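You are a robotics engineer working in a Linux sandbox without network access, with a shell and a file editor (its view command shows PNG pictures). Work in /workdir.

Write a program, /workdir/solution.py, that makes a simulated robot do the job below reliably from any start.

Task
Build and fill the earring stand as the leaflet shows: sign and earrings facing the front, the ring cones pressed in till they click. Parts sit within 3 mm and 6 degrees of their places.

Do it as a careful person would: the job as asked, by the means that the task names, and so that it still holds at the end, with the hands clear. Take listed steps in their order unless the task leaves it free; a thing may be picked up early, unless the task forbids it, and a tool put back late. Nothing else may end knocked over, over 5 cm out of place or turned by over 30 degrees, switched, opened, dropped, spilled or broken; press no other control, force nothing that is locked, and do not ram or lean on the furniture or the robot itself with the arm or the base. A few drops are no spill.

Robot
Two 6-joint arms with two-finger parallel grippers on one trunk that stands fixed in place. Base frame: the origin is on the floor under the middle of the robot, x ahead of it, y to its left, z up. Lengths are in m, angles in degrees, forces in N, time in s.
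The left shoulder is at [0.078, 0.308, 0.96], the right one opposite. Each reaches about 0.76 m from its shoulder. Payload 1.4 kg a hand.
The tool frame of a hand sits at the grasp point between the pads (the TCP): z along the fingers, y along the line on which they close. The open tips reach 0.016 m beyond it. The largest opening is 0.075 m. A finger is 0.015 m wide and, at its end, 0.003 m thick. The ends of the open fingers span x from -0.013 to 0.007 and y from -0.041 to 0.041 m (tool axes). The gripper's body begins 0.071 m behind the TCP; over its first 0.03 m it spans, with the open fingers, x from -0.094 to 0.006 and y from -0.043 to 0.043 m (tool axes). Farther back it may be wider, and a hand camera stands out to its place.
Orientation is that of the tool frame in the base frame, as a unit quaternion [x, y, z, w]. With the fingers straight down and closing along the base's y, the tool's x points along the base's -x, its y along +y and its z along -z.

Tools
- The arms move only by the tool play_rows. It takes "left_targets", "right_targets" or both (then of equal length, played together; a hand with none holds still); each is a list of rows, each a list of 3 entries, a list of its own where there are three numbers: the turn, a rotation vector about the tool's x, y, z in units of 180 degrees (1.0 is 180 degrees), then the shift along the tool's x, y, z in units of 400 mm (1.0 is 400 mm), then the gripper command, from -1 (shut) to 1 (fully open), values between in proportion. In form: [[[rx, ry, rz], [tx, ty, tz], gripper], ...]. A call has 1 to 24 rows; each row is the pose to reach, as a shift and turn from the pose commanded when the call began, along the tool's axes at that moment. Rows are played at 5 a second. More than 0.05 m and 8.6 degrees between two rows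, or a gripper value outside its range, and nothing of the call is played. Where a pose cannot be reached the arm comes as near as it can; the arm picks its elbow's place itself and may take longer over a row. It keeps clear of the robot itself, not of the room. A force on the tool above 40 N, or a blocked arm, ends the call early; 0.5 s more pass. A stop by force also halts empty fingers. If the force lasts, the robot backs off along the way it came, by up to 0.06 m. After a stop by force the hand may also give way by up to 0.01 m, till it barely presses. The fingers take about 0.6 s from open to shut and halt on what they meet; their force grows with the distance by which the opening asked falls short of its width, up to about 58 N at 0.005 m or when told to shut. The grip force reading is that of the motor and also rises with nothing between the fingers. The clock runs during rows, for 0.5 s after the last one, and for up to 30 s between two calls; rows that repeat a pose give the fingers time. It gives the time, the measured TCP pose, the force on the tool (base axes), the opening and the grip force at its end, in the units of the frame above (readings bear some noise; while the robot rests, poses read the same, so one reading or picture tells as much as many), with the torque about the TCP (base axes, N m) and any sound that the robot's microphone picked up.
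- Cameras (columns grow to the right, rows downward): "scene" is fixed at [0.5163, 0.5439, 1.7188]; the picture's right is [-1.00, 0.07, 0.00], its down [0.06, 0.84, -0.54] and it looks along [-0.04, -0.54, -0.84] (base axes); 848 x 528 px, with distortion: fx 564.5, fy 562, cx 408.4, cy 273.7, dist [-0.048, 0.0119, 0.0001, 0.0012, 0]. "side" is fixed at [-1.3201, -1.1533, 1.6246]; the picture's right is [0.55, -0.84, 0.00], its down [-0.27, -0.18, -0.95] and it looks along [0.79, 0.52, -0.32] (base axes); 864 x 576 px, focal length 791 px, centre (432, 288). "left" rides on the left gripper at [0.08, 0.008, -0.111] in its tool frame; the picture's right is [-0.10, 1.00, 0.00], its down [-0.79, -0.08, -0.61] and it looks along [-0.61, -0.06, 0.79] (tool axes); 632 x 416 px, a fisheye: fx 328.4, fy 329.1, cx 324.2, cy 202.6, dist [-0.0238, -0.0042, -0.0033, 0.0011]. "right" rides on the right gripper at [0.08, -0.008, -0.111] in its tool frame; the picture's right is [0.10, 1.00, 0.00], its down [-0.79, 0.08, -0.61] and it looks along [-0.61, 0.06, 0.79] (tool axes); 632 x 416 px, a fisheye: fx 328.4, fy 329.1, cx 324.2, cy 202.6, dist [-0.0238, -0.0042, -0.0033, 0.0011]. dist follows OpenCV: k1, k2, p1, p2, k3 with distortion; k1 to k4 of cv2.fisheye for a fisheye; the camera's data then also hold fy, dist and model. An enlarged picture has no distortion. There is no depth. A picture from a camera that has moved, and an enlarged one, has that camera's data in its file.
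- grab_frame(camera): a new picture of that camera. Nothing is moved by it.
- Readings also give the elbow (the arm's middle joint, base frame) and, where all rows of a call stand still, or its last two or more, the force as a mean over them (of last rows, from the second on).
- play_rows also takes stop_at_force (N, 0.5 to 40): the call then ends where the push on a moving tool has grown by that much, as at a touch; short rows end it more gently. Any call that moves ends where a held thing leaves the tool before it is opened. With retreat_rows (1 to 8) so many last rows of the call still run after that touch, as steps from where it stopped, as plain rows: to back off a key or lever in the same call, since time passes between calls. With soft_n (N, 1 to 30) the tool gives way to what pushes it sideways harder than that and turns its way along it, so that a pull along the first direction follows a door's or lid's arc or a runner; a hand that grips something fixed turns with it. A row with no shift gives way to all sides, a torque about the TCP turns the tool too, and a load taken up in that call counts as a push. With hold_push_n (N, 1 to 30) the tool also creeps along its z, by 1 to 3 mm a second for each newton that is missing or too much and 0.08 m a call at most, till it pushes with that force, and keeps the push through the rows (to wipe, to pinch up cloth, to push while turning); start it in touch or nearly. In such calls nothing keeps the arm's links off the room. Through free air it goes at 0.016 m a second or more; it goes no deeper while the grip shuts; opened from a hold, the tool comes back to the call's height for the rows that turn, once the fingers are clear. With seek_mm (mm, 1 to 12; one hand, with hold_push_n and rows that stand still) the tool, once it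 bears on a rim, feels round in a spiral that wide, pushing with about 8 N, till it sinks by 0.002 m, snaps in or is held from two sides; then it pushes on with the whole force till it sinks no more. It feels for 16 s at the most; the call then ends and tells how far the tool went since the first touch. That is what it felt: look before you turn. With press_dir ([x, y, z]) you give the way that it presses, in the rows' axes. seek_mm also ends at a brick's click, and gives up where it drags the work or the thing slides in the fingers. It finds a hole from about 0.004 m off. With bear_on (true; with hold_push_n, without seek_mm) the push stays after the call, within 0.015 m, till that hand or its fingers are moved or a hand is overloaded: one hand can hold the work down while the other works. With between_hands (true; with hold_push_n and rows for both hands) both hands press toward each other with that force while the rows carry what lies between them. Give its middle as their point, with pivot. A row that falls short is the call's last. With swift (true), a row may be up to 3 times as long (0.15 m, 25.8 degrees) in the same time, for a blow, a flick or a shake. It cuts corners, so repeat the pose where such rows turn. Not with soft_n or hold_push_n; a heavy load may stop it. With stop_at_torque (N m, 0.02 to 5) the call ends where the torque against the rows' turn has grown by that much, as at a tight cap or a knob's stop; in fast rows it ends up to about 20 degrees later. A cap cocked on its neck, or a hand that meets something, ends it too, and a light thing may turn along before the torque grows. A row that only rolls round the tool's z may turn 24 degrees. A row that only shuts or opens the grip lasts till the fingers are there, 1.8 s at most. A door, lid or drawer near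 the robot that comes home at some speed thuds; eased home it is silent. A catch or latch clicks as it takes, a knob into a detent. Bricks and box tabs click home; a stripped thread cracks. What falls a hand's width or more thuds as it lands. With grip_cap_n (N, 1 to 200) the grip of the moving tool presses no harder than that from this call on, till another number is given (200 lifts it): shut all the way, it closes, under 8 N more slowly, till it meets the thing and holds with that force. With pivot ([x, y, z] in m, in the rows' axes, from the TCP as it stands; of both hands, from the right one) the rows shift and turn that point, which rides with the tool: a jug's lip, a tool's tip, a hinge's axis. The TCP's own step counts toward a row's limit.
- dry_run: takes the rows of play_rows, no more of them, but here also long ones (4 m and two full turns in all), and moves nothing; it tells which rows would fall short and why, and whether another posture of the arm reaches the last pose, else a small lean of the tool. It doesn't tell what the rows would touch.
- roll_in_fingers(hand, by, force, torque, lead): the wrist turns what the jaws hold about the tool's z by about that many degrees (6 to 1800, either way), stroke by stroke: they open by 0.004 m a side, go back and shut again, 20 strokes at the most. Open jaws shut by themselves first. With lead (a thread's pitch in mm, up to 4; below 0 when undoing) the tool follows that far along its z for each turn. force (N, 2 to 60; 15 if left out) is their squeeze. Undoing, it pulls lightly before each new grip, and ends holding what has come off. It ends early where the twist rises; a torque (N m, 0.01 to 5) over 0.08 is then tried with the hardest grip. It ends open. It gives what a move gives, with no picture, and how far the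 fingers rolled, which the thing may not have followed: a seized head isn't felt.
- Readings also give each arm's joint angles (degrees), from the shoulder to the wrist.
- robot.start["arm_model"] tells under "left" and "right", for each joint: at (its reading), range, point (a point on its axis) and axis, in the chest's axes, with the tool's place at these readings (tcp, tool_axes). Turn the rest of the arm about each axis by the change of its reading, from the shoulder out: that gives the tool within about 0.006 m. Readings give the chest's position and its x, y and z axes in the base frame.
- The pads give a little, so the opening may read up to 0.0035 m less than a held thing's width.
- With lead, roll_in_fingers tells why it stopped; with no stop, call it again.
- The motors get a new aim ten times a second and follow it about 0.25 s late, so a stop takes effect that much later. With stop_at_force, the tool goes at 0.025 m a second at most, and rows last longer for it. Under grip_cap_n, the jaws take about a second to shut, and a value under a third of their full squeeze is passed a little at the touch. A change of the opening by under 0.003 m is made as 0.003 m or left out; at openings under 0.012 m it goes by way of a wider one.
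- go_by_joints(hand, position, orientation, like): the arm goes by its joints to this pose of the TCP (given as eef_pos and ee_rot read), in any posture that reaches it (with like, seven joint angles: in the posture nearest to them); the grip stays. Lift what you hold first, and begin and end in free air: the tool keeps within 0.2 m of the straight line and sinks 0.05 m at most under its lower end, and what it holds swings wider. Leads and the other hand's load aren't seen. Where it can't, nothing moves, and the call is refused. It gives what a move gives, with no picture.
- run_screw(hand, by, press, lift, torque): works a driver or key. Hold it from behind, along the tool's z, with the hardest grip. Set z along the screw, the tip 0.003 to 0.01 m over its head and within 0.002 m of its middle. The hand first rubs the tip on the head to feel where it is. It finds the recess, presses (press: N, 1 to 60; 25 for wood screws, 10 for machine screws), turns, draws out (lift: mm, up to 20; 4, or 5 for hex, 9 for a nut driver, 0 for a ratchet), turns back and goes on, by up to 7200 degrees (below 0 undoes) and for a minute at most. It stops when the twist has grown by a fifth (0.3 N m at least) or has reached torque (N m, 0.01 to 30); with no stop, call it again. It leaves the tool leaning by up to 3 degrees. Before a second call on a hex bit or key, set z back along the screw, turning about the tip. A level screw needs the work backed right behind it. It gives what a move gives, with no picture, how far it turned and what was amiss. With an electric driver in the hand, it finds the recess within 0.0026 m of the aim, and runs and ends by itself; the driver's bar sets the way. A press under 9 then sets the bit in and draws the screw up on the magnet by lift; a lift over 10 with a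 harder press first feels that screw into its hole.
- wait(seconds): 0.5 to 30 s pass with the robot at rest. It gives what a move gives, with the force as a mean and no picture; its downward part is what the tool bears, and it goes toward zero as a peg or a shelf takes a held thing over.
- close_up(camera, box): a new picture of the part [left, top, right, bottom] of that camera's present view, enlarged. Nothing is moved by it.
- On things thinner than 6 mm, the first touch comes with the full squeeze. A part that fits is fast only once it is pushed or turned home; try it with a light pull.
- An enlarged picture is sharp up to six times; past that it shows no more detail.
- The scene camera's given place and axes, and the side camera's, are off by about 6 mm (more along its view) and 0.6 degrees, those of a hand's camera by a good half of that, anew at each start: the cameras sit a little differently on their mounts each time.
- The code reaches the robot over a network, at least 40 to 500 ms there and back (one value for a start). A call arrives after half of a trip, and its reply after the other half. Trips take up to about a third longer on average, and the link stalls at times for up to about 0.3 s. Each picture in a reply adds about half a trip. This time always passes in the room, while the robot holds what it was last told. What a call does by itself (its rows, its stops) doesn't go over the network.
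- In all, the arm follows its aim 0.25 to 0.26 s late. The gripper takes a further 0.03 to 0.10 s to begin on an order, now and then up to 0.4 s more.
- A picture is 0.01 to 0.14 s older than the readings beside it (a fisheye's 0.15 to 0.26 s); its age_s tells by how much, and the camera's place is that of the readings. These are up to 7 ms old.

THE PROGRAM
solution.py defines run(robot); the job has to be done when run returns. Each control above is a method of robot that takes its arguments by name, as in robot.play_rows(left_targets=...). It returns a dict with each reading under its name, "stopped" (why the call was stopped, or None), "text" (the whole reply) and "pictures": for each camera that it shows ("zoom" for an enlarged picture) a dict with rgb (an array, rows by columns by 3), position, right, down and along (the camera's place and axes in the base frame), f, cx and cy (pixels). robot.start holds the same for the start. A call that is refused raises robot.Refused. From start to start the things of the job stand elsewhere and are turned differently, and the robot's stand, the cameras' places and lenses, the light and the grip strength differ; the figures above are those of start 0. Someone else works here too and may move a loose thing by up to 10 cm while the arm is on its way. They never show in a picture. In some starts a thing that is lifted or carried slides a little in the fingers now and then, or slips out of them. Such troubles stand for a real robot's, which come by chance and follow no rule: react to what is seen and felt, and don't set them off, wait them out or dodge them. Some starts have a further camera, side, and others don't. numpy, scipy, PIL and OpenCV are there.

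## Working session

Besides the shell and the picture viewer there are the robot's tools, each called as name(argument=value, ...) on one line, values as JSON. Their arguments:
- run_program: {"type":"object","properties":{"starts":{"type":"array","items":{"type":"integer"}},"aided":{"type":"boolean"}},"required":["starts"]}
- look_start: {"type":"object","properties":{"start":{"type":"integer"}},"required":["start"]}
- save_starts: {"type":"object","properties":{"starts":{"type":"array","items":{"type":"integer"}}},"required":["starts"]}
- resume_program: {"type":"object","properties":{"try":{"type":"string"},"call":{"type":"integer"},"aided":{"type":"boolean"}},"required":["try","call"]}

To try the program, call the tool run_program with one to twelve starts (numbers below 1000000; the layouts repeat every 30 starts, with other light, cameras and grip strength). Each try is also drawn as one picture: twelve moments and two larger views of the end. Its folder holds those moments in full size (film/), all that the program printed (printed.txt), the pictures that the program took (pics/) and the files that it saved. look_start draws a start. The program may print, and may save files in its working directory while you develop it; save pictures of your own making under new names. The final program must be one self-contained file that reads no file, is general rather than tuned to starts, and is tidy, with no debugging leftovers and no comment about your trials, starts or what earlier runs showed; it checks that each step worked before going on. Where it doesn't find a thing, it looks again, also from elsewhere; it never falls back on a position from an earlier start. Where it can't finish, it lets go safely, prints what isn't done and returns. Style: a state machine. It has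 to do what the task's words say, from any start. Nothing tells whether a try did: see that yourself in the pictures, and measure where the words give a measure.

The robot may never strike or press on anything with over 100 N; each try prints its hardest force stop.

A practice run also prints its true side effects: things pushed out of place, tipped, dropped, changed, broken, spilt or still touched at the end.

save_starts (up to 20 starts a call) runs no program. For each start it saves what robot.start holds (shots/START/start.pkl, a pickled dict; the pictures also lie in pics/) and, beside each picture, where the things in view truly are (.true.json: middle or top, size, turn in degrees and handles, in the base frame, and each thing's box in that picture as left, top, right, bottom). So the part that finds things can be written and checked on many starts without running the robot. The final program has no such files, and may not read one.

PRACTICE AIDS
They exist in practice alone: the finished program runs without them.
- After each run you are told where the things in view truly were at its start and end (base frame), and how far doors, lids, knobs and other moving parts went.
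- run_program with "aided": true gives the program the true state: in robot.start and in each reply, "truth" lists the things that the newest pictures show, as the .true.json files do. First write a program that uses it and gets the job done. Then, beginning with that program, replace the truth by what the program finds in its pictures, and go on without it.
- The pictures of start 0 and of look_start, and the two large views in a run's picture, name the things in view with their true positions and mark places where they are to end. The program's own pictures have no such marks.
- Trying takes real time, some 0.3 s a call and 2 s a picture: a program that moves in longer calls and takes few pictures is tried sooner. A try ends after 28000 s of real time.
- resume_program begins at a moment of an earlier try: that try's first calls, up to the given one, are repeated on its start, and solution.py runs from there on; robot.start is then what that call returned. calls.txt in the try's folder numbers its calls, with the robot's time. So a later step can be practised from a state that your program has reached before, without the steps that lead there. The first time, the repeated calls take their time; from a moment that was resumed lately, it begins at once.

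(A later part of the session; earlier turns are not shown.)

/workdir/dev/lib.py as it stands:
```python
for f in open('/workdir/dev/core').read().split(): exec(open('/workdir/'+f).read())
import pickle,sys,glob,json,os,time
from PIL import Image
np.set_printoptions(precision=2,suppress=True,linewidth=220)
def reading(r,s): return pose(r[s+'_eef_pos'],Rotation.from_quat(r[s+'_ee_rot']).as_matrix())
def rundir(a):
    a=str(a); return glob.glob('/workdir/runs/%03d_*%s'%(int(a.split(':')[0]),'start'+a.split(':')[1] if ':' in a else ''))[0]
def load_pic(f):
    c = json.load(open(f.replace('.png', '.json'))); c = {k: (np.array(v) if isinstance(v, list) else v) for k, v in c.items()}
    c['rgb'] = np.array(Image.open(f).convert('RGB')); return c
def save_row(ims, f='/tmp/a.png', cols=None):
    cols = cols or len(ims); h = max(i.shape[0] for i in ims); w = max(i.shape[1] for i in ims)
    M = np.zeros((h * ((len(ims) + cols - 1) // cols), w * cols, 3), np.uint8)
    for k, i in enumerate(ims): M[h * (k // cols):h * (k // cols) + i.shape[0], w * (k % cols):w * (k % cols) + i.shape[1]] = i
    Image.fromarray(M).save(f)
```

```bash
cd /workdir; cat src/e_bench.py
```

```text
# ---------------------------------------------------------------- the parts and the bench


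Grip = namedtuple("Grip", "cost frame width up")
Sweep = namedtuple("Sweep", "way offset beyond tilt drop")


@dataclass(eq=False)
class Kind:
    """A sort of part: how it is gripped, and how it is worked into its seat (mm, N, degrees)."""

    name: str
    shape: Shape
    grips: list
    room: float                 # beside each open finger
    hover: float                # the height from which the fingers come down on it
    tint: tuple = None          # its colour against the tray's grey felt
    rests: tuple = ()           # turns in which it can lie on level ground
    side_grips: tuple = ()      # for taking it up from its side
    yaws: tuple = (0,)          # turns that leave it looking the same
    squeeze: float = 200
    depth: float = 0            # how far it sinks into its seat
    toe: tuple = (0, 0, 0)      # the point that feels for the seat
    ends: tuple = ((0, 0, 0),)  # points that must be down when it is home
    slack: float = 2.0          # by how much they may be up when it is let go
    down: float = 2.5
    sideways: float = 3.0
    sweeps: tuple = ()
    snap: float = 0             # the hardest push for a part that has to click


def grips(width, options, rest=np.eye(3)):
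    """Grips from above on a part that is turned as it rests; each option is a cost, a place, a yaw and a lean."""
    return [Grip(cost, pose(rotation=rest.T) @ at(*place, hand_turn(yaw, lean)), width, rest[2])
            for cost, place, yaw, lean in options]


BASE_KIND = Kind("base", BASE, grips(23.7, [(abs(lean - 25) / 10, (-10, side * 113.15, 8), 0, lean)
                                            for side in (-1, 1) for lean in (25, 35, 45)]), room=1.7, hover=16,
                 rests=(turned(0),))
CHEEK_KIND = Kind("cheek", CHEEK, grips(6, [(abs(lean - 42) / 6 + abs(x - 64) / 10, (x, 0, 36), 0, lean)
                                            for x in (56, 64, 72) for lean in (42, 50, 58)]),
                  room=9, hover=40, depth=TAB_DEPTH, toe=(104, 0, -TAB_DEPTH), ends=((24, 0, 0), (104, 0, 0)), slack=4.5,
                  sweeps=(Sweep(EY, 3, 0, 6, 6), Sweep(EX, 3.5, 0, 4, 6)))
RAIL_KIND = Kind("rail", RAIL, grips(16, [(abs(lean - 20) / 10 + abs(y) / 15, (0, y, 21), yaw, lean) for yaw in (-90, 90)
                                          for y in (0, -20, 20, -40, 40) for lean in (5, 20, 30, 40)]),
                 side_grips=grips(22, [(abs(lean - 10) / 10 + abs(y - 70) / 15, (11, side * y, 12), yaw, lean)
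                                       for side in (-1, 1) for y in (55, 70, 82) for yaw in (-90, 90) for lean in (10, 25)],
                                  turned(90, EY)),
                 room=6, hover=32, tint=(0.23, -0.19, -0.08), rests=(turned(0), turned(90, EY), turned(180, EY)), yaws=(0, 180), depth=STEP_NOTCH + RAIL_NOTCH, ends=((0, -98, 0), (0, 98, 0)), slack=2.8,
                 down=3.5, sweeps=(Sweep(-EX, 3, 0, 4, 6), Sweep(EY, 4, 9, 0, 5)))
SIGN_KIND = Kind("sign", SIGN, grips(5, [(abs(lean - 30) / 10 + y / 15, (0, y, 36), -90, lean)
                                         for y in (0, 15, 30, 45) for lean in (30, 40, 50, 56)]),
                 room=8, hover=36, depth=FORK_DEPTH + SIGN_NOTCH, ends=((0, -98, 0), (0, 98, 0)), slack=5,
                 down=4, sideways=2.3, sweeps=(Sweep(-EX, 3, 0, 7, 18), Sweep(EY, 5, 18, 0, 9)))
CARD_KIND = Kind("card", CARD, grips(44, [(abs(lean - 42) / 10, (-4, 0, 47), 0, lean) for lean in (42, 50, 58)]),
                 room=4.5, hover=34, squeeze=15, depth=CARD_DEPTH, slack=3, down=1.5, sideways=1.5,
                 sweeps=(Sweep(EX, 3, 0, 8, 6),))
CONE_KIND = Kind("ring cone", CONE, grips(26, [(abs(lean - 15) / 10 + abs(yaw) / 60, (0, 0, 20), yaw, lean)
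                                               for yaw in range(-60, 61, 20) for lean in (15, 25, 35, 45)]),
                 room=5, hover=40, yaws=(0, 30, -30, 60, -60), depth=PEG, toe=(0, 0, -PEG), slack=4,
                 sweeps=(Sweep(EX, 3, 0, 8, 4),), snap=22)

RESTING = spread((1.0, 1.0, 0.3), (0.4, 0.4, 0.5))
ASKEW = spread((1.5, 1.5, 1.5), (0.7, 2.0, 0.7))
OFFERED = spread((4, 4, 4), (1.2, 1.2, 1.2))
SEATED = spread((0.3, 0.3, 0.3), (0.8, 0.5, 0.2))
IN_HAND = spread((1.0, 0.3, 1.0), (0.5, 0.7, 0.5))


class Part(Body):
    def __init__(self, kind, local, parent):
        super().__init__(kind.shape, local, parent)
        self.kind, self.name, self.colour = kind, kind.name, None

    def rest_on(self, parent, frame):
        self.parent, self.local = parent, inv(parent.frame) @ frame


class Bench:
    """What is known of the things on the table, and the looks and moves that depend on it."""

    def __init__(self, kit, arms):
        self.arms = arms
        tray = self.tray = Body(TRAY, kit)
        self.furniture = [Body(TABLE, np.eye(4), tray), Body(TRUNK, np.eye(4))]
        self.base = Part(BASE_KIND, at(z=BASE_HEIGHT), tray)
        self.cheeks = [Part(CHEEK_KIND, at(-59, y, HOLDER_HEIGHT), tray) for y in (190, 245)]
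        self.cones = [Part(CONE_KIND, at(x, 300, HOLDER_HEIGHT), tray) for x in (-22, 48)]
        self.sign = Part(SIGN_KIND, at(-2, 355, 3.5, turned(90)), tray)
        self.cards = [Part(CARD_KIND, at(x, y, 3), tray) for x in STRIPS_X for y in STRIPS_Y]
        self.rails = [Part(RAIL_KIND, np.eye(4), tray) for _ in range(3)]
        self.lost = list(self.rails)

    @classmethod
    def seen_in(cls, view, arms):
        """The bench as a picture of the whole table shows it; None if it does not show the kit."""
        sight = Sight([view], Body(None, view.frame), no_screen)
        finder = Finder(sight, at(z=TABLE_HEIGHT + TRAY_HEIGHT), ((250, 750), (-600, 600)))
        for _, kit in finder.best(top_edges(TRAY, np.eye(4)), np.arange(-8, 8.1, 0.5), 2):
            bench, sight.camera.local = cls(kit, arms), view.frame
            doubts = {sight.camera: spread((6, 6, 10), (0.6, 0.6, 0.6)), bench.tray: spread((15, 15, 3), (0, 0, 1.5))}
            share, count = Fit([sight], bench.bodies, doubts, starts=400).agreement()
            if share > 0.45 and count > 150:
                return bench
        return None

    @property
    def parts(self):
        parts = [self.base, self.sign] + self.cheeks + self.cones + self.cards + self.rails
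        return [part for part in parts if part not in self.lost]

    @property
    def bodies(self):
        return [self.tray] + self.parts

    def lose(self, part):
        part.rest_on(self.tray, part.frame)
        self.lost += [other for other in self.parts if part in other.lineage()]

    def other_hands(self, arm):
        """The other hand as an obstacle while it holds something; an empty one makes way."""
        return [other.body for other in self.arms if other is not arm and other.load]

    def clearance(self, points, without=None, limit=25.0, arm=None):
        """How near (mm) the points come to anything on the table, or to anything in an arm's way."""
        bodies = self.bodies + self.furniture + (self.other_hands(arm) if arm else [])
        return min(body.shape.distance(apply(inv(body.frame), points), limit * MM)
                   for body in bodies if body is not without) / MM

    @staticmethod
    def hand_points(opening, load=None, grip=None):
        points = [PALM_POINTS, finger_points(round(opening))]
        return np.concatenate(points + ([] if load is None else [apply(inv(grip), load.shape.points)]))

    def room_for(self, arm, part, tool, opening, force=0.0, up=EZ):
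        """By how many mm or degrees the open hand is clear of things and of its joints' ends, at a pose and over it."""
        angles, margin = arm.posture(tool)
        room = min(margin, arm.posture(shifted(tool, max(part.kind.hover, part.kind.depth + 20) * MM * up))[1]) - 3
        points = self.hand_points(opening)
        if room > 0:
            pressing = arm.chain.forward(angles + arm.yielding(angles, tool[:3, 3], -force * EZ))
            room = min(room, TRUNK.distance(apply(pressing, points), 25 * MM) / MM - 3)
        for height in (0, 15, 30, 45):
            if room > 0:
                free = self.clearance(apply(shifted(tool, height * MM * up), points), part, arm=arm)
                room = min(room, free + 2 * (height == 0))
        return room

    def choose_grip(self, arms, part, places, choices=None):
        """The arm, grip and place (out of some, each with a cost) that serve best for moving a part; None if none."""
        def stretch(arm, frame):
            return max(0.0, (1 if arm.side == "right" else -1) * frame[1, 3] - 0.05) * 20

        options = [(grip.cost + cost + abs(yaw) % 180 / 90 + stretch(arm, part.frame) + stretch(arm, place),
                    arm, yaw, grip, place) for yaw in part.kind.yaws for grip in choices or part.kind.grips
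                   if part.frame[2, :3] @ turned(yaw) @ grip.up > 0.6 for cost, place in places for arm in arms]
        best, rooms = (math.inf, None), {}

        def room(arm, frame, grip, force):
            key = arm, frame.round(6).tobytes(), id(grip)
            if key not in rooms:
                opening = grip.width + 2 * part.kind.room
                rooms[key] = self.room_for(arm, part, frame @ grip.frame, opening, force, frame[:3, :3] @ grip.up)
            return rooms[key]

        for cost, arm, yaw, grip, place in sorted(options, key=lambda option: option[0]):
            if cost >= best[0]:
                break
            least = 25.0
            for frame, force in ((part.frame @ at(rotation=turned(yaw)), 0), (place, part.kind.snap)):
                least = min(least, room(arm, frame, grip, force)) if least > 1 else least
            if least > 1:
                least = min(least, part.shape.distance(apply(grip.frame, PALM_POINTS), 25 * MM) / MM)
            if least > 1:
                best = min(best, (cost + max(0, 20 / least - 3), (arm, yaw, grip, place)), key=lambda pair: pair[0])
        if best[1] is None:
            return None
        arm, yaw, grip, place = best[1]
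        part.local = part.local @ at(rotation=turned(yaw))
        return arm, grip, place

    def meeting_places(self, part):
        """Poses in the air, each with a cost, in which one hand can hold a part out to the other."""
        middle = pose(-np.mean(part.shape.bounds, 0))
        return [(abs(tilt) / 45 + abs(y) / 100 + abs(x - 380) / 50, at(x, y, 950, turned(yaw) @ turned(tilt, EY)) @ middle)
                for x in (340, 380, 420) for y in (-70, 0, 70) for yaw in range(0, 360, 45) for tilt in (-40, -20, 0, 20, 40)]

    def choose_meeting(self, giver, taker, places):
        """The giver's pose in which the taker can grip the load for one of some places; None if there is none."""
        part, grip, camera = giver.load, giver.grip_pose(), giver.camera.local
        tools = [(cost, place @ grip) for cost, place in self.meeting_places(part)]
        tools = [(cost + 60 / margin, tool) for cost, tool in tools for margin in [giver.posture(tool)[1]] if margin > 8]
        try:
            for _, tool in sorted(tools, key=lambda pair: pair[0])[:25]:
                giver.camera.local = tool @ giver.mount
                points = apply(tool, self.hand_points(giver.width, part, grip))
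                if self.clearance(points, part) > 24 and self.choose_grip([taker], part, places):
                    return tool
        finally:
            giver.camera.local = camera
        return None

    def ground(self, points):
        """The height, in the tray's frame, of the level surface under all of the points; None if there is none."""
        x, y, _ = (apply(inv(self.tray.frame), points) / MM).T
        if x.min() > -204 and x.max() < 119 and np.abs(y).max() < 397:
            return 0.0
        if x.min() > -225 and x.max() < 150 and np.abs(y).min() > 410 and np.abs(y).max() < 510:
            return -TRAY_HEIGHT
        return None

    def free_places(self, part, keep_off):
        """Places where a part can stand clear of all else and of a body, the handiest ones first."""
        places = []
        for x, y, yaw in np.ndindex(10, 41, 4):
            place = self.tray.frame @ at(-190 + 15 * x, -500 + 25 * y, 0, turned(45 * yaw))
            points = apply(place, part.shape.points[::5])
            ground = self.ground(points)
            if ground is None or keep_off.shape.distance(apply(inv(keep_off.frame), points), 20 * MM) < 20 * MM:
                continue
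            room = self.clearance(points * [1, 1, 0] + apply(self.tray.frame, 29 * MM * EZ) * EZ, part, 30)
            if room > 17:
                reach = math.hypot(place[0, 3] - 0.36, (abs(place[1, 3]) - 0.25) / 2)
                places.append((min(yaw, 4 - yaw) + 60 / room + 15 * reach, raised(place, ground)))
        return sorted(places, key=lambda pair: pair[0])[:60]

    def spots_for(self, arm):
        """Poses in which a hand's load, turned as it is, just touches the tray with room around it; the best first."""
        part, grip = arm.load, arm.grip_pose()
        rest = laid_down(part.shape, part.frame[:3, :3])
        points, places = self.hand_points(arm.width + 15, part, grip), []
        for x, y, yaw in product(range(-180, 60, 20), range(-380, 381, 20), (0, 45, -45, 90, -90)):
            place = self.tray.frame @ at(x, y, 0, turned(yaw)) @ rest
            if self.ground(apply(place, part.shape.points[::5])) == 0 and arm.posture(place @ grip)[1] > 5:
                room = self.clearance(apply(raised(place @ grip, 12), points), part, 14)
                if room > 10:
                    places.append((abs(yaw) / 45 + gap(place, part.frame)[0] / 0.1 - room, place))
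        return [place for _, place in sorted(places, key=lambda pair: pair[0])]

    def route(self, arm, start, goal, top, back):
        """Joint readings along a way that rises to a height, draws back, crosses over and comes down."""
        ends = []
        for tool in (start, goal):
            rise = max(0.0, top - tool[2, 3]) / MM
            frames = [raised(tool, height) for height in np.linspace(0, rise, int(rise / 30) + 2)]
            ends.append(frames + [shifted(frames[-1], -back * MM * EX)])
        low, high = arm.chain.limits + np.array([[2.0], [-2.0]]) * DEG
        corners = np.clip([arm.angles] + [arm.posture(tool)[0] for tool in ends[0][1:] + ends[1][::-1]], low, high)
        frames = [arm.chain.forward(angles) for angles in corners]
        lengths = np.cumsum([0] + [(gap(a, b) / (MM, DEG / 5)).max() + 1e-6 for a, b in zip(frames, frames[1:])])
        marks = lengths[-1] * (1 - np.cos(np.linspace(0, math.pi, int(lengths[-1] / 22) + 4))) / 2
        return np.column_stack([np.interp(marks, lengths, joint) for joint in corners.T])

    def travel(self, arm, goal, opening=None):
        """Takes the hand and its load to a pose by the lowest way that is clear."""
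        start = arm.tool
        points = self.hand_points(max(arm.opening, opening or 0), arm.load, arm.load and arm.grip_pose())
        at_ends = [self.clearance(apply(tool, points), arm.load, arm=arm) for tool in (start, goal)]
        lowest, best = min(start[2, 3], goal[2, 3]), (-math.inf, None)
        for lift, back in ((0, 0), (40, 0), (80, 0), (120, 0), (160, 0), (60, 90), (200, 0), (130, 90), (250, 0), (220, 90)):
            path, spare = self.route(arm, start, goal, lowest + lift * MM, back), 0.0
            for angles in np.concatenate([path, (path[1:] + path[:-1]) / 2]):
                tool = arm.chain.forward(angles + arm.offset(angles))
                wanted = min(22, *(room - 2 + gap(tool, end)[0] / MM / 8 for room, end in zip(at_ends, (start, goal))))
                spare = min(spare, self.clearance(apply(tool, points), arm.load, arm=arm) - wanted)
                if spare < best[0]:
                    break
            best = max(best, (spare, path), key=lambda pair: pair[0])
            if spare >= 0:
                break
        arm.play(best[1][1:] + arm.slack, opening)

    def fit_sight(self, arm, sight, doubts):
        """The best fit of a sight, with the doubts widened as far as need be, and its weakest agreement."""
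        camera_doubt, best = arm.camera_doubt(), None
        for scale in (1, 3, 8):
            widened = {arm.camera: camera_doubt * min(scale, 1.5), **{body: scale * doubts[body] for body in doubts}}
            fit = Fit([sight], self.bodies, widened, self.other_hands(arm), starts=1500 * min(scale, 4))
            weakest = min((share for share, count in map(fit.agreement, [None, *doubts]) if count > 12), default=0.0)
            if best is None or weakest > best[0] + 0.06:
                best = weakest, fit, fit.state
            fit.undo()
            if best[0] > (0.72 if scale == 1 and doubts else 0.5):
                break
        return best

    def look(self, arm, focus, doubts=None):
        """Fits the hand camera's place, and the given bodies' within their doubts, to new pictures."""
        for enough in (0.6, 0.0):
            sight = Sight(arm.pictures(focus), arm.camera, hand_screen(inv(arm.mount), arm.width), arm.grey)
            weakest, fit, state = self.fit_sight(arm, sight, doubts or {})
            if weakest >= enough:
                break
        self.fit = fit
        if fit.agreement()[0] < 0.3:
            raise Trouble("the hand camera's picture does not match the bench")
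        fit.place(state)
        arm.learn()
        return fit

    def colour_credit(self, sights, part, frame):
        """From 0 to 1: how well the pictures have a part's colour where it would be in a pose."""
        if part.kind.tint is None:
            return 1.0
        points, blockers = apply(frame, part.shape.points), self.resting(part) + [Body(part.shape, frame)]
        colours = np.concatenate([colours_at(sight, points, blockers) - sight.grey for sight in sights])
        return min(1.0, likeness(colours, part.kind.tint).mean() / 0.6) ** 3 if len(colours) else 1.0

    def confirm(self, fit, part):
        """Gives a part up for lost if the pictures do not show it where they should."""
        share, count = fit.agreement(part)
        if share < 0.3 and count > 30:
            self.lose(part)
            raise Trouble(f"the {part.name} is not where it was")

    def resting(self, without=None):
        """The bodies that are not in a hand."""
        return [body for body in self.bodies if self.tray in body.lineage() and without not in body.lineage()]

    def refit(self, sights, part, doubt):
        """Fits one part, with all that it carries, to pictures whose cameras are known."""
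        carried_along = [body for body in self.bodies if part in body.lineage()]
        return Fit(sights, carried_along, {part: doubt}, self.resting(part), starts=400)

    def apart(self, kind, frame):
        """From 0 to 1: how well a pose keeps off the parts of a kind, whose edges it might borrow in a picture."""
        middles = apply(frame, np.mean(kind.shape.boxes, 1))
        distances = [part.shape.distance(apply(inv(part.frame), middles), 25 * MM) for part in self.parts if part.kind is kind]
        return max(0.0, min(distances, default=25 * MM)) / (25 * MM)

    def guesses(self, sight, part, region, count):
        """Where in a region of the tray's frame a picture has the outline of such a part: level frames and poses on them."""
        finder = Finder(sight, self.tray.frame, region, self.resting(part), part.kind.tint)
        for rest in (laid_down(part.shape, rotation) for rotation in part.kind.rests):
            edges, half_turn = top_edges(part.shape, rest), 180 in part.kind.yaws
            for score, place in finder.best(edges, range(0, 180 if half_turn else 360, 2), count):
                if score > 0.12 * length_of(edges):
                    yield place, rest
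                    if half_turn and abs(rest[2, 2]) < 0.5:
                        yield place @ at(rotation=turned(180)), rest

    def search(self, sights, part, regions, count):
        """Poses in which the pictures show such a part, each with its evidence, the best one first."""
        others, found = self.resting(part), []
        for sight, region in zip(sights, regions):
            for (level, rest), askew in product(self.guesses(sight, part, region, count), (0, 1)):
                probe, ray = Body(part.shape, level @ rest), apply(inv(level), sight.camera.frame[:3, 3])
                doubt = spread((2 + askew, 2, 1), (1 + 3 * askew, 1 + 8 * askew, 1))
                doubt = np.column_stack([doubt, np.r_[ray / ray[2] * 8 * MM, 0, 0, 0]])
                fit = Fit(sights, [probe], {probe: carried(doubt, rest)}, others, starts=400 + 800 * askew)
                colour = self.colour_credit(sights, part, probe.frame)
                self.note("candidate", colour, probe, fit)
                if fit.agreement()[0] > 0.5 and -3 < self.clearance(apply(probe.frame, part.shape.points), part) < 6:
                    found.append((fit.evidence * (1 - 0.1 * askew) * colour, probe.frame))
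        return sorted(found, key=lambda pair: -pair[0])

    def search_nearby(self, sight, part):
        """Makes sure that a loose part is where it is thought to be, and not a little aside or on another side."""
        middle = apply(part.local, np.mean(part.shape.bounds, 0)) / MM
        found = self.search([sight], part, [[(value - 120, value + 120) for value in middle[:2]]], 1)
        own = self.refit([sight], part, RESTING).evidence * self.colour_credit([sight], part, part.frame)
        evidence, frame = found[0] if found else (0.0, part.frame)
        self.note("nearby %.0f" % own, evidence, part, None)
        if max(own, evidence) < 8:
            self.lose(part)
            raise Trouble(f"the {part.name} is not where it was")
        middles = [apply(place, np.mean(part.shape.bounds, 0)) for place in (frame, part.frame)]
        if evidence > 1.1 * own + 4 and (math.dist(*middles) > 4 * MM or frame[:3, 2] @ part.frame[:3, 2] < 0.9):
            part.rest_on(self.tray, frame)
            raise Moved(f"the {part.name} lies otherwise than it did")

    def search_hand(self, sight, arm):
        """Finds the load again after it has slid or turned between the fingers."""
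        part, to_part = arm.load, arm.grip_pose()
        before, trials = part.local, []
        for angle in range(-54, 55, 6):
            part.local = before @ to_part @ at(rotation=turned(angle, EY)) @ inv(to_part)
            fit = Fit([sight], [part], {part: carried(spread((6, 0.3, 6), (0.4, 3, 0.4)), inv(to_part))}, starts=400)
            trials.append((fit.evidence, part.local))
        part.local = before
        evidence, local = max(trials, key=lambda pair: pair[0])
        own = Fit([sight], [part], {part: carried(IN_HAND / 4, inv(to_part))}, starts=100)
        self.note("hand", evidence, Body(part.shape, inv(before) @ local), own)
        if evidence > own.evidence + 0.1 * own.agreement()[1] + 3:
            part.local = local

    def review(self, sights):
        """Checks every part against pictures from above, and looks for those that are not in their places."""
        for part in self.resting()[1:]:
            if part not in self.lost:
                before, fit = part.local, self.refit(sights, part, 2 * RESTING)
                share, count = fit.agreement()
                self.note("review", share, part, fit)
                if count < 30 or share < 0.4 or gap(before, part.local)[0] < 2.5 * MM:
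                    fit.undo()
                if count >= 30 and share < 0.4:
                    self.lose(part)
        middles = [apply(inv(self.tray.frame), sight.camera.frame[:3, 3])[1] / MM for sight in sights]
        regions = [((-250, 200), (max(y - 260, -600), min(y + 260, 600))) for y in middles]
        for kind in dict.fromkeys(part.kind for part in self.lost):
            missing = [part for part in self.lost if part.kind is kind]
            found = self.search(sights, missing[0], regions, len(missing) + 1)
            for part in missing if found else ():
                evidence, frame = max(((value * self.apart(kind, frame), frame) for value, frame in found), key=lambda pair: pair[0])
                if evidence > 15:
                    part.rest_on(self.tray, frame)
                    self.lost.remove(part)
                    self.note("found", evidence, part, None)

    def check_side(self, sight, part):
        """Makes sure that a rail that was taken up from its side is held out with its slots on top."""
        before, middle = part.local, pose(np.mean(part.shape.bounds, 0))
        evidence = []
        for local in (before @ middle @ at(rotation=turned(180, EY)) @ inv(middle), before):
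            part.local = local
            evidence.append((Fit([sight], [part], {part: RESTING}, starts=400).evidence, local))
        part.local = max(evidence, key=lambda pair: pair[0])[1]
        self.note("side", evidence[0][0] - evidence[1][0], part, None)
        if part.local is not before:
            raise Moved(f"the {part.name} is held the other way up")

    def grey_in(self, sight):
        """The colour that the tray's felt has in a picture."""
        felt = np.array([(x, y, 0) for x in range(-195, -95, 10) for y in range(-390, 391, 10)]) * MM
        return np.median(colours_at(sight, apply(self.tray.frame, felt), self.bodies), 0)

    def read_colours(self, sight):
        """Tells the colour of each card whose face a picture shows."""
        face = np.array([(-1.2, y, z) for y in range(-18, 19, 3) for z in range(16, 55, 3)]) * MM
        for card in self.cards:
            if card.colour is None and card not in self.lost:
                colours = colours_at(sight, apply(card.frame, face), self.bodies) - sight.grey
                if len(colours) > 25 and np.ptp(np.median(colours, 0)) > 0.12:
                    card.colour = ("red", "green", "blue")[np.median(colours, 0).argmax()]
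```

```bash
cd /workdir; cat src/c_vision.py; cat dev/seg.sh dev/stats.py dev/lifts.py dev/calls.py dev/truth.py; ls runs | tail -20
```

```text
# ---------------------------------------------------------------- vision


Sight = namedtuple("Sight", "views camera screen grey", defaults=[None])


def no_screen(points):
    return np.zeros(len(points), bool)


class View:
    """One picture with its lens."""

    def __init__(self, picture):
        axes = np.array([picture["right"], picture["down"], picture["along"]]).T
        self.frame = pose(picture["position"], Rotation.from_matrix(axes).as_matrix())
        self.focal = np.array([picture["f"], picture.get("fy", picture["f"])])
        self.centre = np.array([picture["cx"], picture["cy"]]) - 0.5
        self.model = picture.get("model")
        self.dist = picture.get("dist")
        self.rgb = np.asarray(picture["rgb"], np.float32)
        self.size = np.array(self.rgb.shape[1::-1])
        self.tone = cv2.GaussianBlur(self.rgb, (0, 0), 0.7) + 20

    def project(self, points):
        """Pixels of points given in the camera's frame."""
        flat = points[..., :2] / np.maximum(points[..., 2:], 1e-3)
        r2 = (flat ** 2).sum(-1, keepdims=True)
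        if self.model == "fisheye":
            r = np.sqrt(r2) + 1e-9
            angle = np.arctan(r)
            flat = flat * angle * np.polyval(np.r_[self.dist[::-1], 1], angle ** 2) / r
        elif self.model == "radial":
            k1, k2, p1, p2, k3 = self.dist
            r2 = np.minimum(r2, 1.5)
            x, y = flat[..., :1], flat[..., 1:]
            skew = np.concatenate([2 * p1 * x * y + p2 * (r2 + 2 * x * x), p1 * (r2 + 2 * y * y) + 2 * p2 * x * y], -1)
            flat = flat * (1 + r2 * (k1 + r2 * (k2 + r2 * k3))) + skew
        return flat * self.focal + self.centre

    def shows(self, points, border=3):
        pixels = self.project(points)
        inside = ((pixels > border) & (pixels < self.size - 1 - border)).all(-1)
        return inside & (points[..., 2] > 0.5 * np.linalg.norm(points, axis=-1))

    def sample(self, image, pixels):
        flat = pixels.reshape(len(pixels), -1, 2).astype(np.float32)
        values = cv2.remap(image, flat, None, cv2.INTER_LINEAR, borderMode=cv2.BORDER_REPLICATE)
        return values.reshape(pixels.shape[:-1] + image.shape[2:])


def spread(shift=(0, 0, 0), turn=(0, 0, 0), about=(0, 0, 0)):
    """How far a pose may be off, in mm and degrees: one column for each free motion."""
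    matrix = np.diag(np.r_[np.array(shift) * MM, np.array(turn) * DEG])
    matrix[:3, 3:] = np.cross(about, matrix[3:, 3:].T).T
    return matrix[:, np.abs(matrix).sum(0) > 0]


def carried(motions, frame):
    """The same motions, given in the axes of a frame that rides along."""
    shifts = motions[:3] + np.cross(motions[3:].T, frame[:3, 3]).T
    return np.vstack([frame[:3, :3].T @ shifts, frame[:3, :3].T @ motions[3:]])


class Body:
    """A shape with a pose in its parent's frame (the robot's without one)."""

    def __init__(self, shape, local, parent=None):
        self.shape, self.local, self.parent = shape, local, parent

    @property
    def frame(self):
        return self.local if self.parent is None else self.parent.frame @ self.local

    def lineage(self):
        return [self] + ([] if self.parent is None else self.parent.lineage())


def nudged(frame, motion):
    return frame @ pose(motion[:3], rot(motion[3:]))


def hidden(points, eye, body):
    """Which points the body hides from the eye."""
    if not body.shape.boxes:
        return np.zeros(len(points), bool)
    to_body = inv(body.frame)
    starts = apply(to_body, points)
    rays = apply(to_body, eye) - starts
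    scale = 1 / np.where(np.abs(rays) < 1e-9, 1e-9, rays)

    def cross(low, high):
        a, b = (low - starts) * scale, (high - starts) * scale
        return np.maximum(np.minimum(a, b).max(1), 0) < np.minimum(np.maximum(a, b).min(1), 1)

    result = cross(*body.shape.bounds)
    return np.any([cross(*box) for box in body.shape.boxes], 0) if result.any() else result


def colours_at(sight, points, blockers):
    """The logarithms of the colours that the wide picture shows at those of the points that it can see."""
    view, eye = sight.views[0], sight.camera.frame
    seen = apply(inv(eye), points)
    clear = view.shows(seen) & ~sight.screen(seen) & ~np.any([hidden(points, eye[:3, 3], body) for body in blockers], 0)
    return np.log(view.sample(view.tone, view.project(seen[clear]))) if clear.any() else np.zeros((0, 3))


def likeness(colours, tint):
    """From 0 to 1: how near colours come to a tint of red to green, blue to green and brightness, shade allowed for."""
    red, blue, light = colours[..., 0] - colours[..., 1], colours[..., 2] - colours[..., 1], colours.mean(-1) - tint[2]
    off = ((red - tint[0]) ** 2 + (blue - tint[1]) ** 2) / 0.13 ** 2 + (light / np.where(light > 0, 0.3, 0.7)) ** 2
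    return 1 / (1 + (off / 2.5) ** 3)


class Marks:
    """Points on the model edges that a view shows, each with the picture's edges found beside it."""

    CANDIDATES = 5

    def __init__(self, view, sight, bodies, pitch, blockers=()):
        self.view, self.camera = view, sight.camera
        eye, to_camera = self.camera.frame[:3, 3], inv(self.camera.frame)
        ends, owners, dark = [], [], []
        for index, body in enumerate(bodies):
            edges, sides = body.shape.outline(apply(inv(body.frame), eye))
            ends.append(apply(body.frame, edges))
            dark.append(sides @ body.frame[:3, :3].T)
            owners.append(np.full(len(edges), index))
        ends, owners, dark = np.concatenate(ends), np.concatenate(owners), np.concatenate(dark)
        rays = ends - eye
        rays /= np.linalg.norm(rays, axis=2, keepdims=True)
        lengths = np.linalg.norm(rays[:, 0] - rays[:, 1], axis=1) * view.focal[0]
        counts = np.where(lengths > 4, np.maximum(1, lengths // pitch), 0).astype(int)
        edge = np.repeat(np.arange(len(ends)), counts)
        share = (np.arange(len(edge)) - np.repeat(np.cumsum(counts) - counts, counts) + 0.5) / counts[edge]
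        points = ends[edge, 0] + share[:, None] * (ends[edge, 1] - ends[edge, 0])
        seen = apply(to_camera, points)
        keep = view.shows(seen) & ~sight.screen(seen)
        edge, share, points = edge[keep], share[keep], points[keep]
        keep = np.ones(len(edge), bool)
        for index, body in enumerate([*bodies, *blockers]):
            tested = keep & ((owners[edge] != index) | body.shape.hides_itself)
            keep[tested] = ~hidden(points[tested], eye, body)
        self.edge, self.share, self.points = edge[keep], share[keep], points[keep]
        self.owner = owners[self.edge]
        along = (ends[self.edge, 1] - ends[self.edge, 0]) @ to_camera[:3, :3].T
        seen = apply(to_camera, self.points)
        self.pixels = view.project(seen)
        slope = np.stack([view.project(seen + 1e-5 * axis) - self.pixels for axis in np.eye(3)], -1) / 1e-5
        self.tangent = np.einsum("nij,nj->ni", slope, along)
        self.tangent /= np.linalg.norm(self.tangent, axis=1, keepdims=True) + 1e-12
        self.normal = self.tangent[:, ::-1] * [1, -1]
        self.gain = np.einsum("ni,nij->nj", self.normal, slope) @ to_camera[:3, :3]
        self.polarity = np.sign(np.einsum("ni,ni->n", self.gain, dark[self.edge]))
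        crowd = np.bincount(self.edge, minlength=1)[self.edge]
        self.say = np.sqrt(12 / (4 + crowd))
        self.leeway = np.hypot(1.1, 0.3 * MM * np.linalg.norm(self.gain, axis=1))
        self.noise = np.sqrt(0.5 ** 2 + crowd * (0.12 ** 2 + (0.1 * MM) ** 2 * (self.gain ** 2).sum(1)))

    def slopes(self, node, doubt, bodies):
        """How the marks move across their edges with each free motion of one node."""
        moved = np.array([node in body.lineage() for body in bodies], float) - (node in self.camera.lineage())
        frame = node.frame
        gain = self.gain @ frame[:3, :3]
        arms = apply(inv(frame), self.points)
        return moved[self.owner, None] * (np.hstack([gain, np.cross(arms, gain)]) @ doubt)

    def search(self, reach):
        """Offsets and strengths of the sharpest colour steps within reach of each mark."""
        radius = int(reach.max()) + 4
        steps = np.arange(-radius, radius + 1)
        grid = (self.pixels[:, None, None] + steps[None, :, None, None] * self.normal[:, None, None]
                + np.linspace(-2.4, 2.4, 5)[None, None, :, None] * self.tangent[:, None, None])
        profile = self.view.sample(self.view.tone, grid).mean(2)
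        change = np.gradient(profile, axis=1)
        light = change.mean(2)
        strength = np.sqrt(light ** 2 + 1.5 * ((change - light[..., None]) ** 2).mean(2))
        strength *= np.where(light * self.polarity[:, None] > 0, 0.15, 1.0)
        left, middle, right = strength[:, 2:-4], strength[:, 3:-3], strength[:, 4:-2]
        sharp = (middle - 0.8 * np.minimum(strength[:, :-6], strength[:, 6:])) / profile[:, 3:-3].mean(2) - 0.003
        offsets = steps[3:-3] + 0.5 * (left - right) / np.minimum(left - 2 * middle + right, -1e-9)
        peak = (middle > left) & (middle >= right) & (sharp > 0) & (np.abs(steps[3:-3]) <= reach[:, None])
        value = np.where(peak, sharp / (np.abs(sharp) + 0.02), 0)
        best = np.argsort(-value * np.exp(-0.5 * (steps[3:-3] / reach[:, None]) ** 2), axis=1)[:, :self.CANDIDATES]
        return np.take_along_axis(np.where(peak, offsets, 0), best, 1), np.take_along_axis(value, best, 1)


class Fit:
    """Moves the camera and the bodies, within the doubt about each, till the model edges lie on the pictures'."""

    def __init__(self, sights, bodies, doubts, blockers=(), rounds=3, starts=1500):
        self.sights, self.bodies, self.doubts, self.blockers = sights, bodies, doubts, blockers
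        self.columns = np.cumsum([0] + [doubt.shape[1] for doubt in doubts.values()])
        self.before = [node.local for node in doubts]
        self.state = np.zeros(self.columns[-1])
        self.random = np.random.default_rng(0)
        self.support = np.zeros(len(bodies))
        self.count = np.zeros(len(bodies), int)
        self.evidence = 0.0
        for index in range(rounds):
            if not self.improve(0.3 ** index, starts if index == 0 else starts // 8, index == rounds - 1):
                break

    def improve(self, share, starts, last):
        self.marks = [Marks(view, sight, self.bodies, 8 if last else 14, self.blockers)
                      for sight in self.sights for view in sight.views]
        self.marks = [marks for marks in self.marks if len(marks.edge)]
        if not self.marks:
            return False
        slopes = [np.hstack([marks.slopes(*pair, self.bodies) for pair in self.doubts.items()]) for marks in self.marks]
        reach = [np.clip(3 * share * np.linalg.norm(slope, axis=1), 5, 90) for slope in slopes]
        found = [marks.search(limit) for marks, limit in zip(self.marks, reach)]
        self.offsets, self.values = (np.concatenate(part).astype(np.float32) for part in zip(*found))
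        self.slope, reach = np.concatenate(slopes), np.concatenate(reach)
        self.noise = np.concatenate([marks.noise for marks in self.marks])
        step = self.best_step(share, starts, reach)
        self.place(self.state + step)
        owner = np.concatenate([marks.owner for marks in self.marks])
        self.weight, self.target = self.match(step[None], 1.2)
        self.miss = self.target[0] - self.slope @ step
        self.count = np.bincount(owner, minlength=len(self.bodies))
        near = self.match(step[None], np.concatenate([marks.leeway for marks in self.marks]))[0][0]
        self.support = np.bincount(owner, near, len(self.bodies)) / np.maximum(self.count, 1)
        self.evidence = (near - 0.4) @ np.concatenate([marks.say for marks in self.marks])
        return True

    def match(self, steps, width, rows=slice(None)):
        """For each trial step: every mark's best picture edge, as a weight and an offset."""
        offsets = self.offsets[rows]
        miss = (offsets - (steps @ self.slope[rows].T).astype(np.float32)[..., None]) / np.reshape(width, (-1, 1))
        weights = self.values[rows] * np.exp(-0.5 * miss ** 2)
        best = weights.argmax(2)
        return weights.max(2), offsets[np.arange(len(offsets)), best]

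    def merit(self, steps, width, rows=slice(None)):
        worth = self.noise[rows] ** -0.5
        agreement = self.match(steps, width, rows)[0] @ worth * (self.noise ** -0.5).sum() / worth.sum()
        return agreement - 0.5 * ((self.state + steps) ** 2).sum(1)

    def best_step(self, share, starts, reach):
        """Tries many poses, lets the most promising ones settle on the edges, and keeps the best."""
        rows = self.random.permutation(len(reach))[:350]
        steps = share * self.random.standard_normal((starts, len(self.state)))
        steps[0] = 0
        ranks = np.argsort(-self.merit(steps, np.maximum(reach[rows] / 12, 1.5), rows))
        steps = steps[np.r_[0, ranks[:max(4, starts // 60)]]]
        for scale in (8, 8, 12, 12, 18, 25, 35, 50, 100, 100):
            steps = self.settle(steps, np.maximum(reach / scale, 1.3))
        steps = steps[[self.merit(steps, 1.3).argmax()]]
        for _ in range(4):
            steps = self.settle(steps, 1.0)
        return steps[0]

    def settle(self, steps, width):
        weights, targets = self.match(steps, width)
        weights = weights / (self.noise ** 2 + (np.asarray(width) - 1.0) ** 2)
        weighted = weights[:, None, :] * self.slope.T
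        matrices = weighted @ self.slope + np.eye(len(self.state))
        return np.linalg.solve(matrices, weighted @ targets[..., None] - self.state[:, None])[..., 0]

    def place(self, state):
        self.state = state
        for (node, doubt), local, first in zip(self.doubts.items(), self.before, self.columns):
            node.local = nudged(local, doubt @ state[first:first + doubt.shape[1]])

    def undo(self):
        self.place(np.zeros_like(self.state))

    def agreement(self, whole=None):
        """How well the pictures bear out a body with all that it carries (0 to 1), and on how many marks."""
        chosen = [i for i, body in enumerate(self.bodies) if whole is None or whole in body.lineage()]
        count = self.count[chosen].sum()
        return (self.support[chosen] @ self.count[chosen]) / max(count, 1), count
#!/bin/bash
# seg.sh run start from to [width]
grep -v -E "~cand|~review${6:-| look}" /workdir/runs/$(printf %03d $1)_start$2/log.txt | awk -F'[][]' -v a=$3 -v b=$4 '/^\[/{p=($2>=a && $2<=b)} p' | cut -c1-${5:-250}
exec(open('/workdir/dev/lib.py').read())
import re,collections
S=collections.defaultdict(list)
for run in sys.argv[1:]:
  for d in sorted(glob.glob('/workdir/runs/%03d_*'%int(run))):
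    cur=None
    for l in open(d+'/log.txt'):
        m=re.search(r'\[(\d+)\] +===== (\w+) (.*?) (left|right) \[(.*?)\] \[(.*?)\] \[(.*?)\]',l)
        if m: cur=dict(s=d.split('start')[1],call=int(m[1]),what=m[2],arm=m[4][0],lean=round(math.acos(-float(m[5].split()[2]))/DEG),grip=m[7],press=0,fail=0,hover=0,trouble=0); S[m[3]].append(cur)
        elif cur:
            cur['press']+=' pressed ' in l; cur['fail']+='FAILED' in l; cur['hover']+='hover' in l; cur['trouble']+='TROUBLE' in l
for k,v in S.items():
    v=[c for c in v if c['what']=='fit_in' and c['press']]
    if v: print(k,len(v),'presses',dict(collections.Counter(c['press'] for c in v)),'fails',dict(collections.Counter(c['fail'] for c in v)),'hovers %.1f'%np.mean([c['hover'] for c in v]),'leans',dict(collections.Counter((c['arm'],c['lean']) for c in v)))
    for c in v:
        if c['press']>2 or c['fail']: print('     ',c)
exec(open('/workdir/dev/lib.py').read())
import re
rows={}
for d in sorted(glob.glob('/workdir/runs/%03d_*'%int(sys.argv[1]))):
    log=pickle.load(open(d+'/log.pkl','rb')); st=log[0][2]; cmd={s:reading(st,s) for s in ('left','right')}; C={}
    for i,(n,kw,r) in enumerate(log):
        for s in cmd:
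            if n=='play_rows' and s+'_targets' in kw:
                row=kw[s+'_targets'][-1]; cmd[s]=cmd[s]@pose(np.array(row[1])*.4,rot(np.array(row[0])*math.pi)); C[i]=(s,cmd[s],reading(r,s),r[s+'_grip_width']*1000,r['stopped'])
                if r['stopped']: cmd[s]=reading(r,s)
    kind=None
    for l in open(d+'/log.txt'):
        m=re.search(r'===== \w+ (.*?) (left|right)',l)
        if m: kind=m[1]
        m=re.match(r'\[(\d+)\]\s+grip ',l)
        if m and kind!='base':
            i=int(m[1]); j=min(k for k in C if k>i); a,b=C[i],C[j]
            rows.setdefault(kind,[]).append((d[-2:],i,np.r_[(b[2][:3,3]-a[2][:3,3])/MM,(b[1][:3,3]-b[2][:3,3])/MM,rotvec(b[2]@inv(a[2]))[1]/DEG,b[3]-a[3]],b[4]))
for k,v in rows.items():
    A=np.array([x[2] for x in v]); med=np.median(A,0); print(k,len(v),'median',med.round(1),'sd',(1.48*np.median(np.abs(A-med),0)).round(1))
    for s,i,x,stop in v:
        if np.abs(x-med)[:6].max()>4.5 or stop or abs(x[7])>0.7: print('    ',s,i,x.round(1),stop or '')
exec(open('/workdir/dev/lib.py').read())
log=pickle.load(open(rundir(sys.argv[1])+'/log.pkl','rb')); a,b=int(sys.argv[2]),int(sys.argv[3]); st=log[0][2]
cmd={s:reading(st,s) for s in ('left','right')}
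for i,(n,kw,r) in enumerate(log):
    for s in cmd:
        if n=='play_rows' and s+'_targets' in kw:
            row=kw[s+'_targets'][-1]; cmd[s]=cmd[s]@pose(np.array(row[1])*.4,rot(np.array(row[0])*math.pi))
            if a<=i<=b: print(i,s[0],len(kw[s+'_targets']),'read',reading(r,s)[:3,3]/MM,'cmd-read',difference(cmd[s],reading(r,s))/([MM]*3+[DEG]*3),'F',r[s+'_contact_force'],'w %.1f'%(r[s+'_grip_width']*1000),r['stopped'] or '',[l for l in r['text'].split('\n') if 'sound' in l.lower() or 'reach' in l or 'heard' in l] or '')
            if r['stopped']: cmd[s]=reading(r,s)
exec(open('/workdir/dev/lib.py').read())
log=pickle.load(open(rundir(sys.argv[1])+'/log.pkl','rb')); a,b=int(sys.argv[2]),int(sys.argv[3]); pat=sys.argv[4]; last=None
for i,(n,kw,r) in enumerate(log):
    if a<=i<=b and 'truth' in r:
        s=' | '.join('%s %s y%.0f t%s'%(t['name'].split()[0],(np.array(t['centre'])*1000).round().astype(int),t['yaw'],t.get('tilt')) for t in r['truth'] if any(p in t['name'] for p in pat.split(',')))
        if s!=last: print(i,n,s)
        last=s
024_start55
024_start59
025_start40
025_start48
025_start50
025_start51
025_start53
025_start59
026_start61
026_start63
026_start64
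026_start67
026_start70
026_start75
026_start78
026_start80
026_start81
026_start83
026_start85
026_start89
```

```bash
cd /workdir; cp -r src old/src_026b; python3 dev/lifts.py 26; python3 dev/stats.py 26
```

```text
rail 58 median [-3.8 -0.4 23.8  2.6 -0.2  4.   0.8  0. ] sd [1.3 1.6 2.4 0.8 1.2 1.5 0.2 0. ]
     70 341 [-59.1 -44.1  -3.4   1.   -0.6   3.9 -37.7  18.9] 
     78 323 [ 61.5 -87.7   2.5   0.4   2.2   1.9 -28.7  19. ] 
     80 201 [-8.4 -0.3 25.9  5.7 -0.4  4.   1.   0. ] 
     81 31 [-3.9 -5.  19.5  2.8  3.5  6.4  0.7  0. ] 
     81 321 [-14.5 -66.5  -1.5   0.7   0.6   2.3  31.3  18.8] 
     89 317 [-67.9  47.2  -1.8   1.    0.3   2.2 -42.4  18.9] 
cheek 24 median [-5.7  1.2 22.7  4.3 -0.3  7.5  1.3  0. ] sd [0.8 0.6 1.7 0.5 0.9 1.  0.2 0. ]
     64 33 [-1.7 -3.8 20.5  2.9  2.4 10.1  1.   0. ] 
     67 78 [-2.4 -4.2 15.9  3.9  1.6 11.7  1.3  0. ] 
sign 11 median [-5.6  0.3 40.1  3.   1.6  6.3  1.   0. ] sd [1.8 0.9 1.9 0.9 0.9 0.8 0.1 0. ]
     64 265 [-0.1  0.3 45.4  3.7  0.5  4.1  0.5  0. ] 
     78 372 [-7.3 -0.3 44.7  3.5  0.3  4.8  0.9  0. ] 
card 81 median [-2.7 -0.5 22.1  2.3 -0.4  4.6  0.7  0. ] sd [1.3 1.  2.7 0.6 0.7 1.6 0.3 0. ]
     61 470 [-14.8  -1.3   5.4  14.1   0.8  21.6   4.7   0. ] 
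     64 346 [-4.1  0.1 28.4  2.   0.7  1.7  0.7  0. ] 
     64 382 [-3.   0.4 28.   2.2 -0.2  1.6  0.4  0. ] 
     67 365 [-11.5   0.6   4.9  11.6  -2.2  23.4   3.8   0. ] 
     67 588 [-9.3 -0.3  5.2  7.7 -0.1 21.9  2.9  0. ] 
     70 628 [-1.7  2.  18.1  2.1  0.2  9.2  0.9  0. ] 
ring cone 13 median [-3.6  0.1 22.   1.8  0.1  5.   0.6  0. ] sd [1.3 0.4 2.4 1.1 0.7 1.2 0.3 0. ]
     64 697 [-1.9  0.1 23.6  6.  -5.1  4.9  0.5  0. ] 
     75 853 [-4.5 -0.1 19.9  6.  -5.2  4.1  1.   0. ] 
     83 711 [ -0.3  -0.9  24.1  -0.8   3.1   3.4  -0.3 -24.2] stopped in row 8 (left hand): the held thing left the tool; the commanded pose is now the measured one
     85 733 [  0.7  -0.5  20.4  -2.7   0.7   6.2  -0.1 -24.5] stopped in row 7 (left hand): the held thing left the tool; the commanded pose is now the measured one
rail 32 presses {1: 30, 5: 2} fails {0: 30, 1: 2} hovers 4.0 leans {('r', 30): 5, ('r', 20): 12, ('l', 30): 3, ('l', 20): 9, ('l', 40): 1, ('r', 40): 2}
      {'s': '63', 'call': 237, 'what': 'fit_in', 'arm': 'r', 'lean': 20, 'grip': ' 0.  0. 21.', 'press': 5, 'fail': 1, 'hover': 5, 'trouble': 1}
      {'s': '70', 'call': 215, 'what': 'fit_in', 'arm': 'r', 'lean': 20, 'grip': '  0. -40.  21.', 'press': 5, 'fail': 1, 'hover': 6, 'trouble': 0}
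cheek 24 presses {1: 23, 5: 1} fails {0: 23, 4: 1} hovers 4.2 leans {('l', 42): 20, ('r', 42): 1, ('r', 58): 2, ('l', 50): 1}
      {'s': '75', 'call': 121, 'what': 'fit_in', 'arm': 'l', 'lean': 42, 'grip': '64.  0. 36.', 'press': 5, 'fail': 4, 'hover': 10, 'trouble': 0}
sign 11 presses {1: 11} fails {0: 11} hovers 4.4 leans {('l', 56): 11}
card 80 presses {1: 78, 2: 2} fails {0: 77, 1: 3} hovers 3.0 leans {('r', 50): 9, ('r', 42): 68, ('r', 58): 2, ('l', 58): 1}
      {'s': '63', 'call': 673, 'what': 'fit_in', 'arm': 'r', 'lean': 42, 'grip': '-4.  0. 47.', 'press': 2, 'fail': 1, 'hover': 4, 'trouble': 0}
      {'s': '67', 'call': 577, 'what': 'fit_in', 'arm': 'r', 'lean': 42, 'grip': '-4.  0. 47.', 'press': 1, 'fail': 1, 'hover': 8, 'trouble': 6}
      {'s': '78', 'call': 684, 'what': 'fit_in', 'arm': 'r', 'lean': 42, 'grip': '-4.  0. 47.', 'press': 2, 'fail': 1, 'hover': 3, 'trouble': 0}
ring cone 10 presses {2: 4, 1: 6} fails {1: 4, 0: 6} hovers 4.5 leans {('l', 24): 6, ('l', 45): 3, ('l', 35): 1}
      {'s': '63', 'call': 729, 'what': 'fit_in', 'arm': 'l', 'lean': 24, 'grip': ' 0.  0. 20.', 'press': 2, 'fail': 1, 'hover': 4, 'trouble': 0}
      {'s': '63', 'call': 801, 'what': 'fit_in', 'arm': 'l', 'lean': 24, 'grip': ' 0.  0. 20.', 'press': 2, 'fail': 1, 'hover': 7, 'trouble': 0}
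      {'s': '78', 'call': 781, 'what': 'fit_in', 'arm': 'l', 'lean': 24, 'grip': ' 0.  0. 20.', 'press': 2, 'fail': 1, 'hover': 5, 'trouble': 0}
      {'s': '89', 'call': 786, 'what': 'fit_in', 'arm': 'l', 'lean': 24, 'grip': ' 0.  0. 20.', 'press': 2, 'fail': 1, 'hover': 4, 'trouble': 0}
```

```bash
cd /workdir; grep -n "FAILED" runs/026_start75/log.txt | head; dev/seg.sh 26 75 40 130 330 | head -70
```

```text
224:[160]    FAILED [0. 0. 0.] [0. 0. 0.]
233:[185]    FAILED [0. 0. 0.] [0. 0. 0.]
240:[207]    FAILED [0. 0. 0.] [0. 0. 0.]
247:[229]    FAILED [0. 0. 0.] [0. 0. 0.]
[45]    ===== draw_base base right [ 0.42  0.   -0.91] [420.  20. 771.] [ -10.  -113.2    8. ]
[50]       ~nearby 84 base 84.29 [529.  39. 762.] [-0.  0. -0.] 
[53]    hover [-0.4  3.4  4.6] [ 0.  -0.3  0. ]
[56]    hover [ 0.5 -0.8  0. ] [ 0.1 -0.   0. ]
[58]    grip 23.2 [-0.1 -0.4 -0.6] [0.1 0.1 0.1]
[74]    base [ 5.7 -2.7  0. ] [ 0.   0.  -1.9]
[74]    ===== fit_in cheek left [ 0.67  0.   -0.74] [373.3 -78.9 771. ] [64.  0. 36.]
[81]    hover [ 0.2 -2.2  1.6] [ 0.1 -0.2 -0.2]
[84]    hover [0.3 0.7 0.3] [-0.2 -0.1  0.2]
[86]    grip 5.2 [-1.1 -1.1 -0.2] [-0.1  0.  -0.3]
[95]    hover [-3.9 -0.4 -2.2] [ 0.6  0.5 -0.5]
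[98]    hover [0.8 2.3 0.4] [-0.1 -0.1  0.2]
[101]    hover [-0.5  0.2 -0.2] [0.1 0.4 0. ]
[116]    [-2.4 -4.1 13.5] [-1.1 -2.3 13.3] [-3.6  2.5  7.9] [-3.5  3.1  7.7] [-3.4  2.8  7.2] [-2.5  1.6  7.2] [1.3 2.  3.4] [1.8 2.  3.1] [1.2 1.4 0.3] [0.2 0.5 0.4]
      pressed [ 1.4 -0.3 -0.8] [-0.  -0.7  0.1]
[121]    sits right cheek [ 0.2 -0.1 -0.1] [ 0.  -0.1  0.1]
[121]    ===== fit_in cheek left [ 0.67  0.   -0.74] [378.5 115.2 770.6] [64.  0. 36.]
[128]    hover [1.5 0.5 1.5] [ 0.4 -0.4  0.3]
[130]    grip 5.5 [0.5 0.2 0.4] [-0.2 -0.4 -0.2]
```

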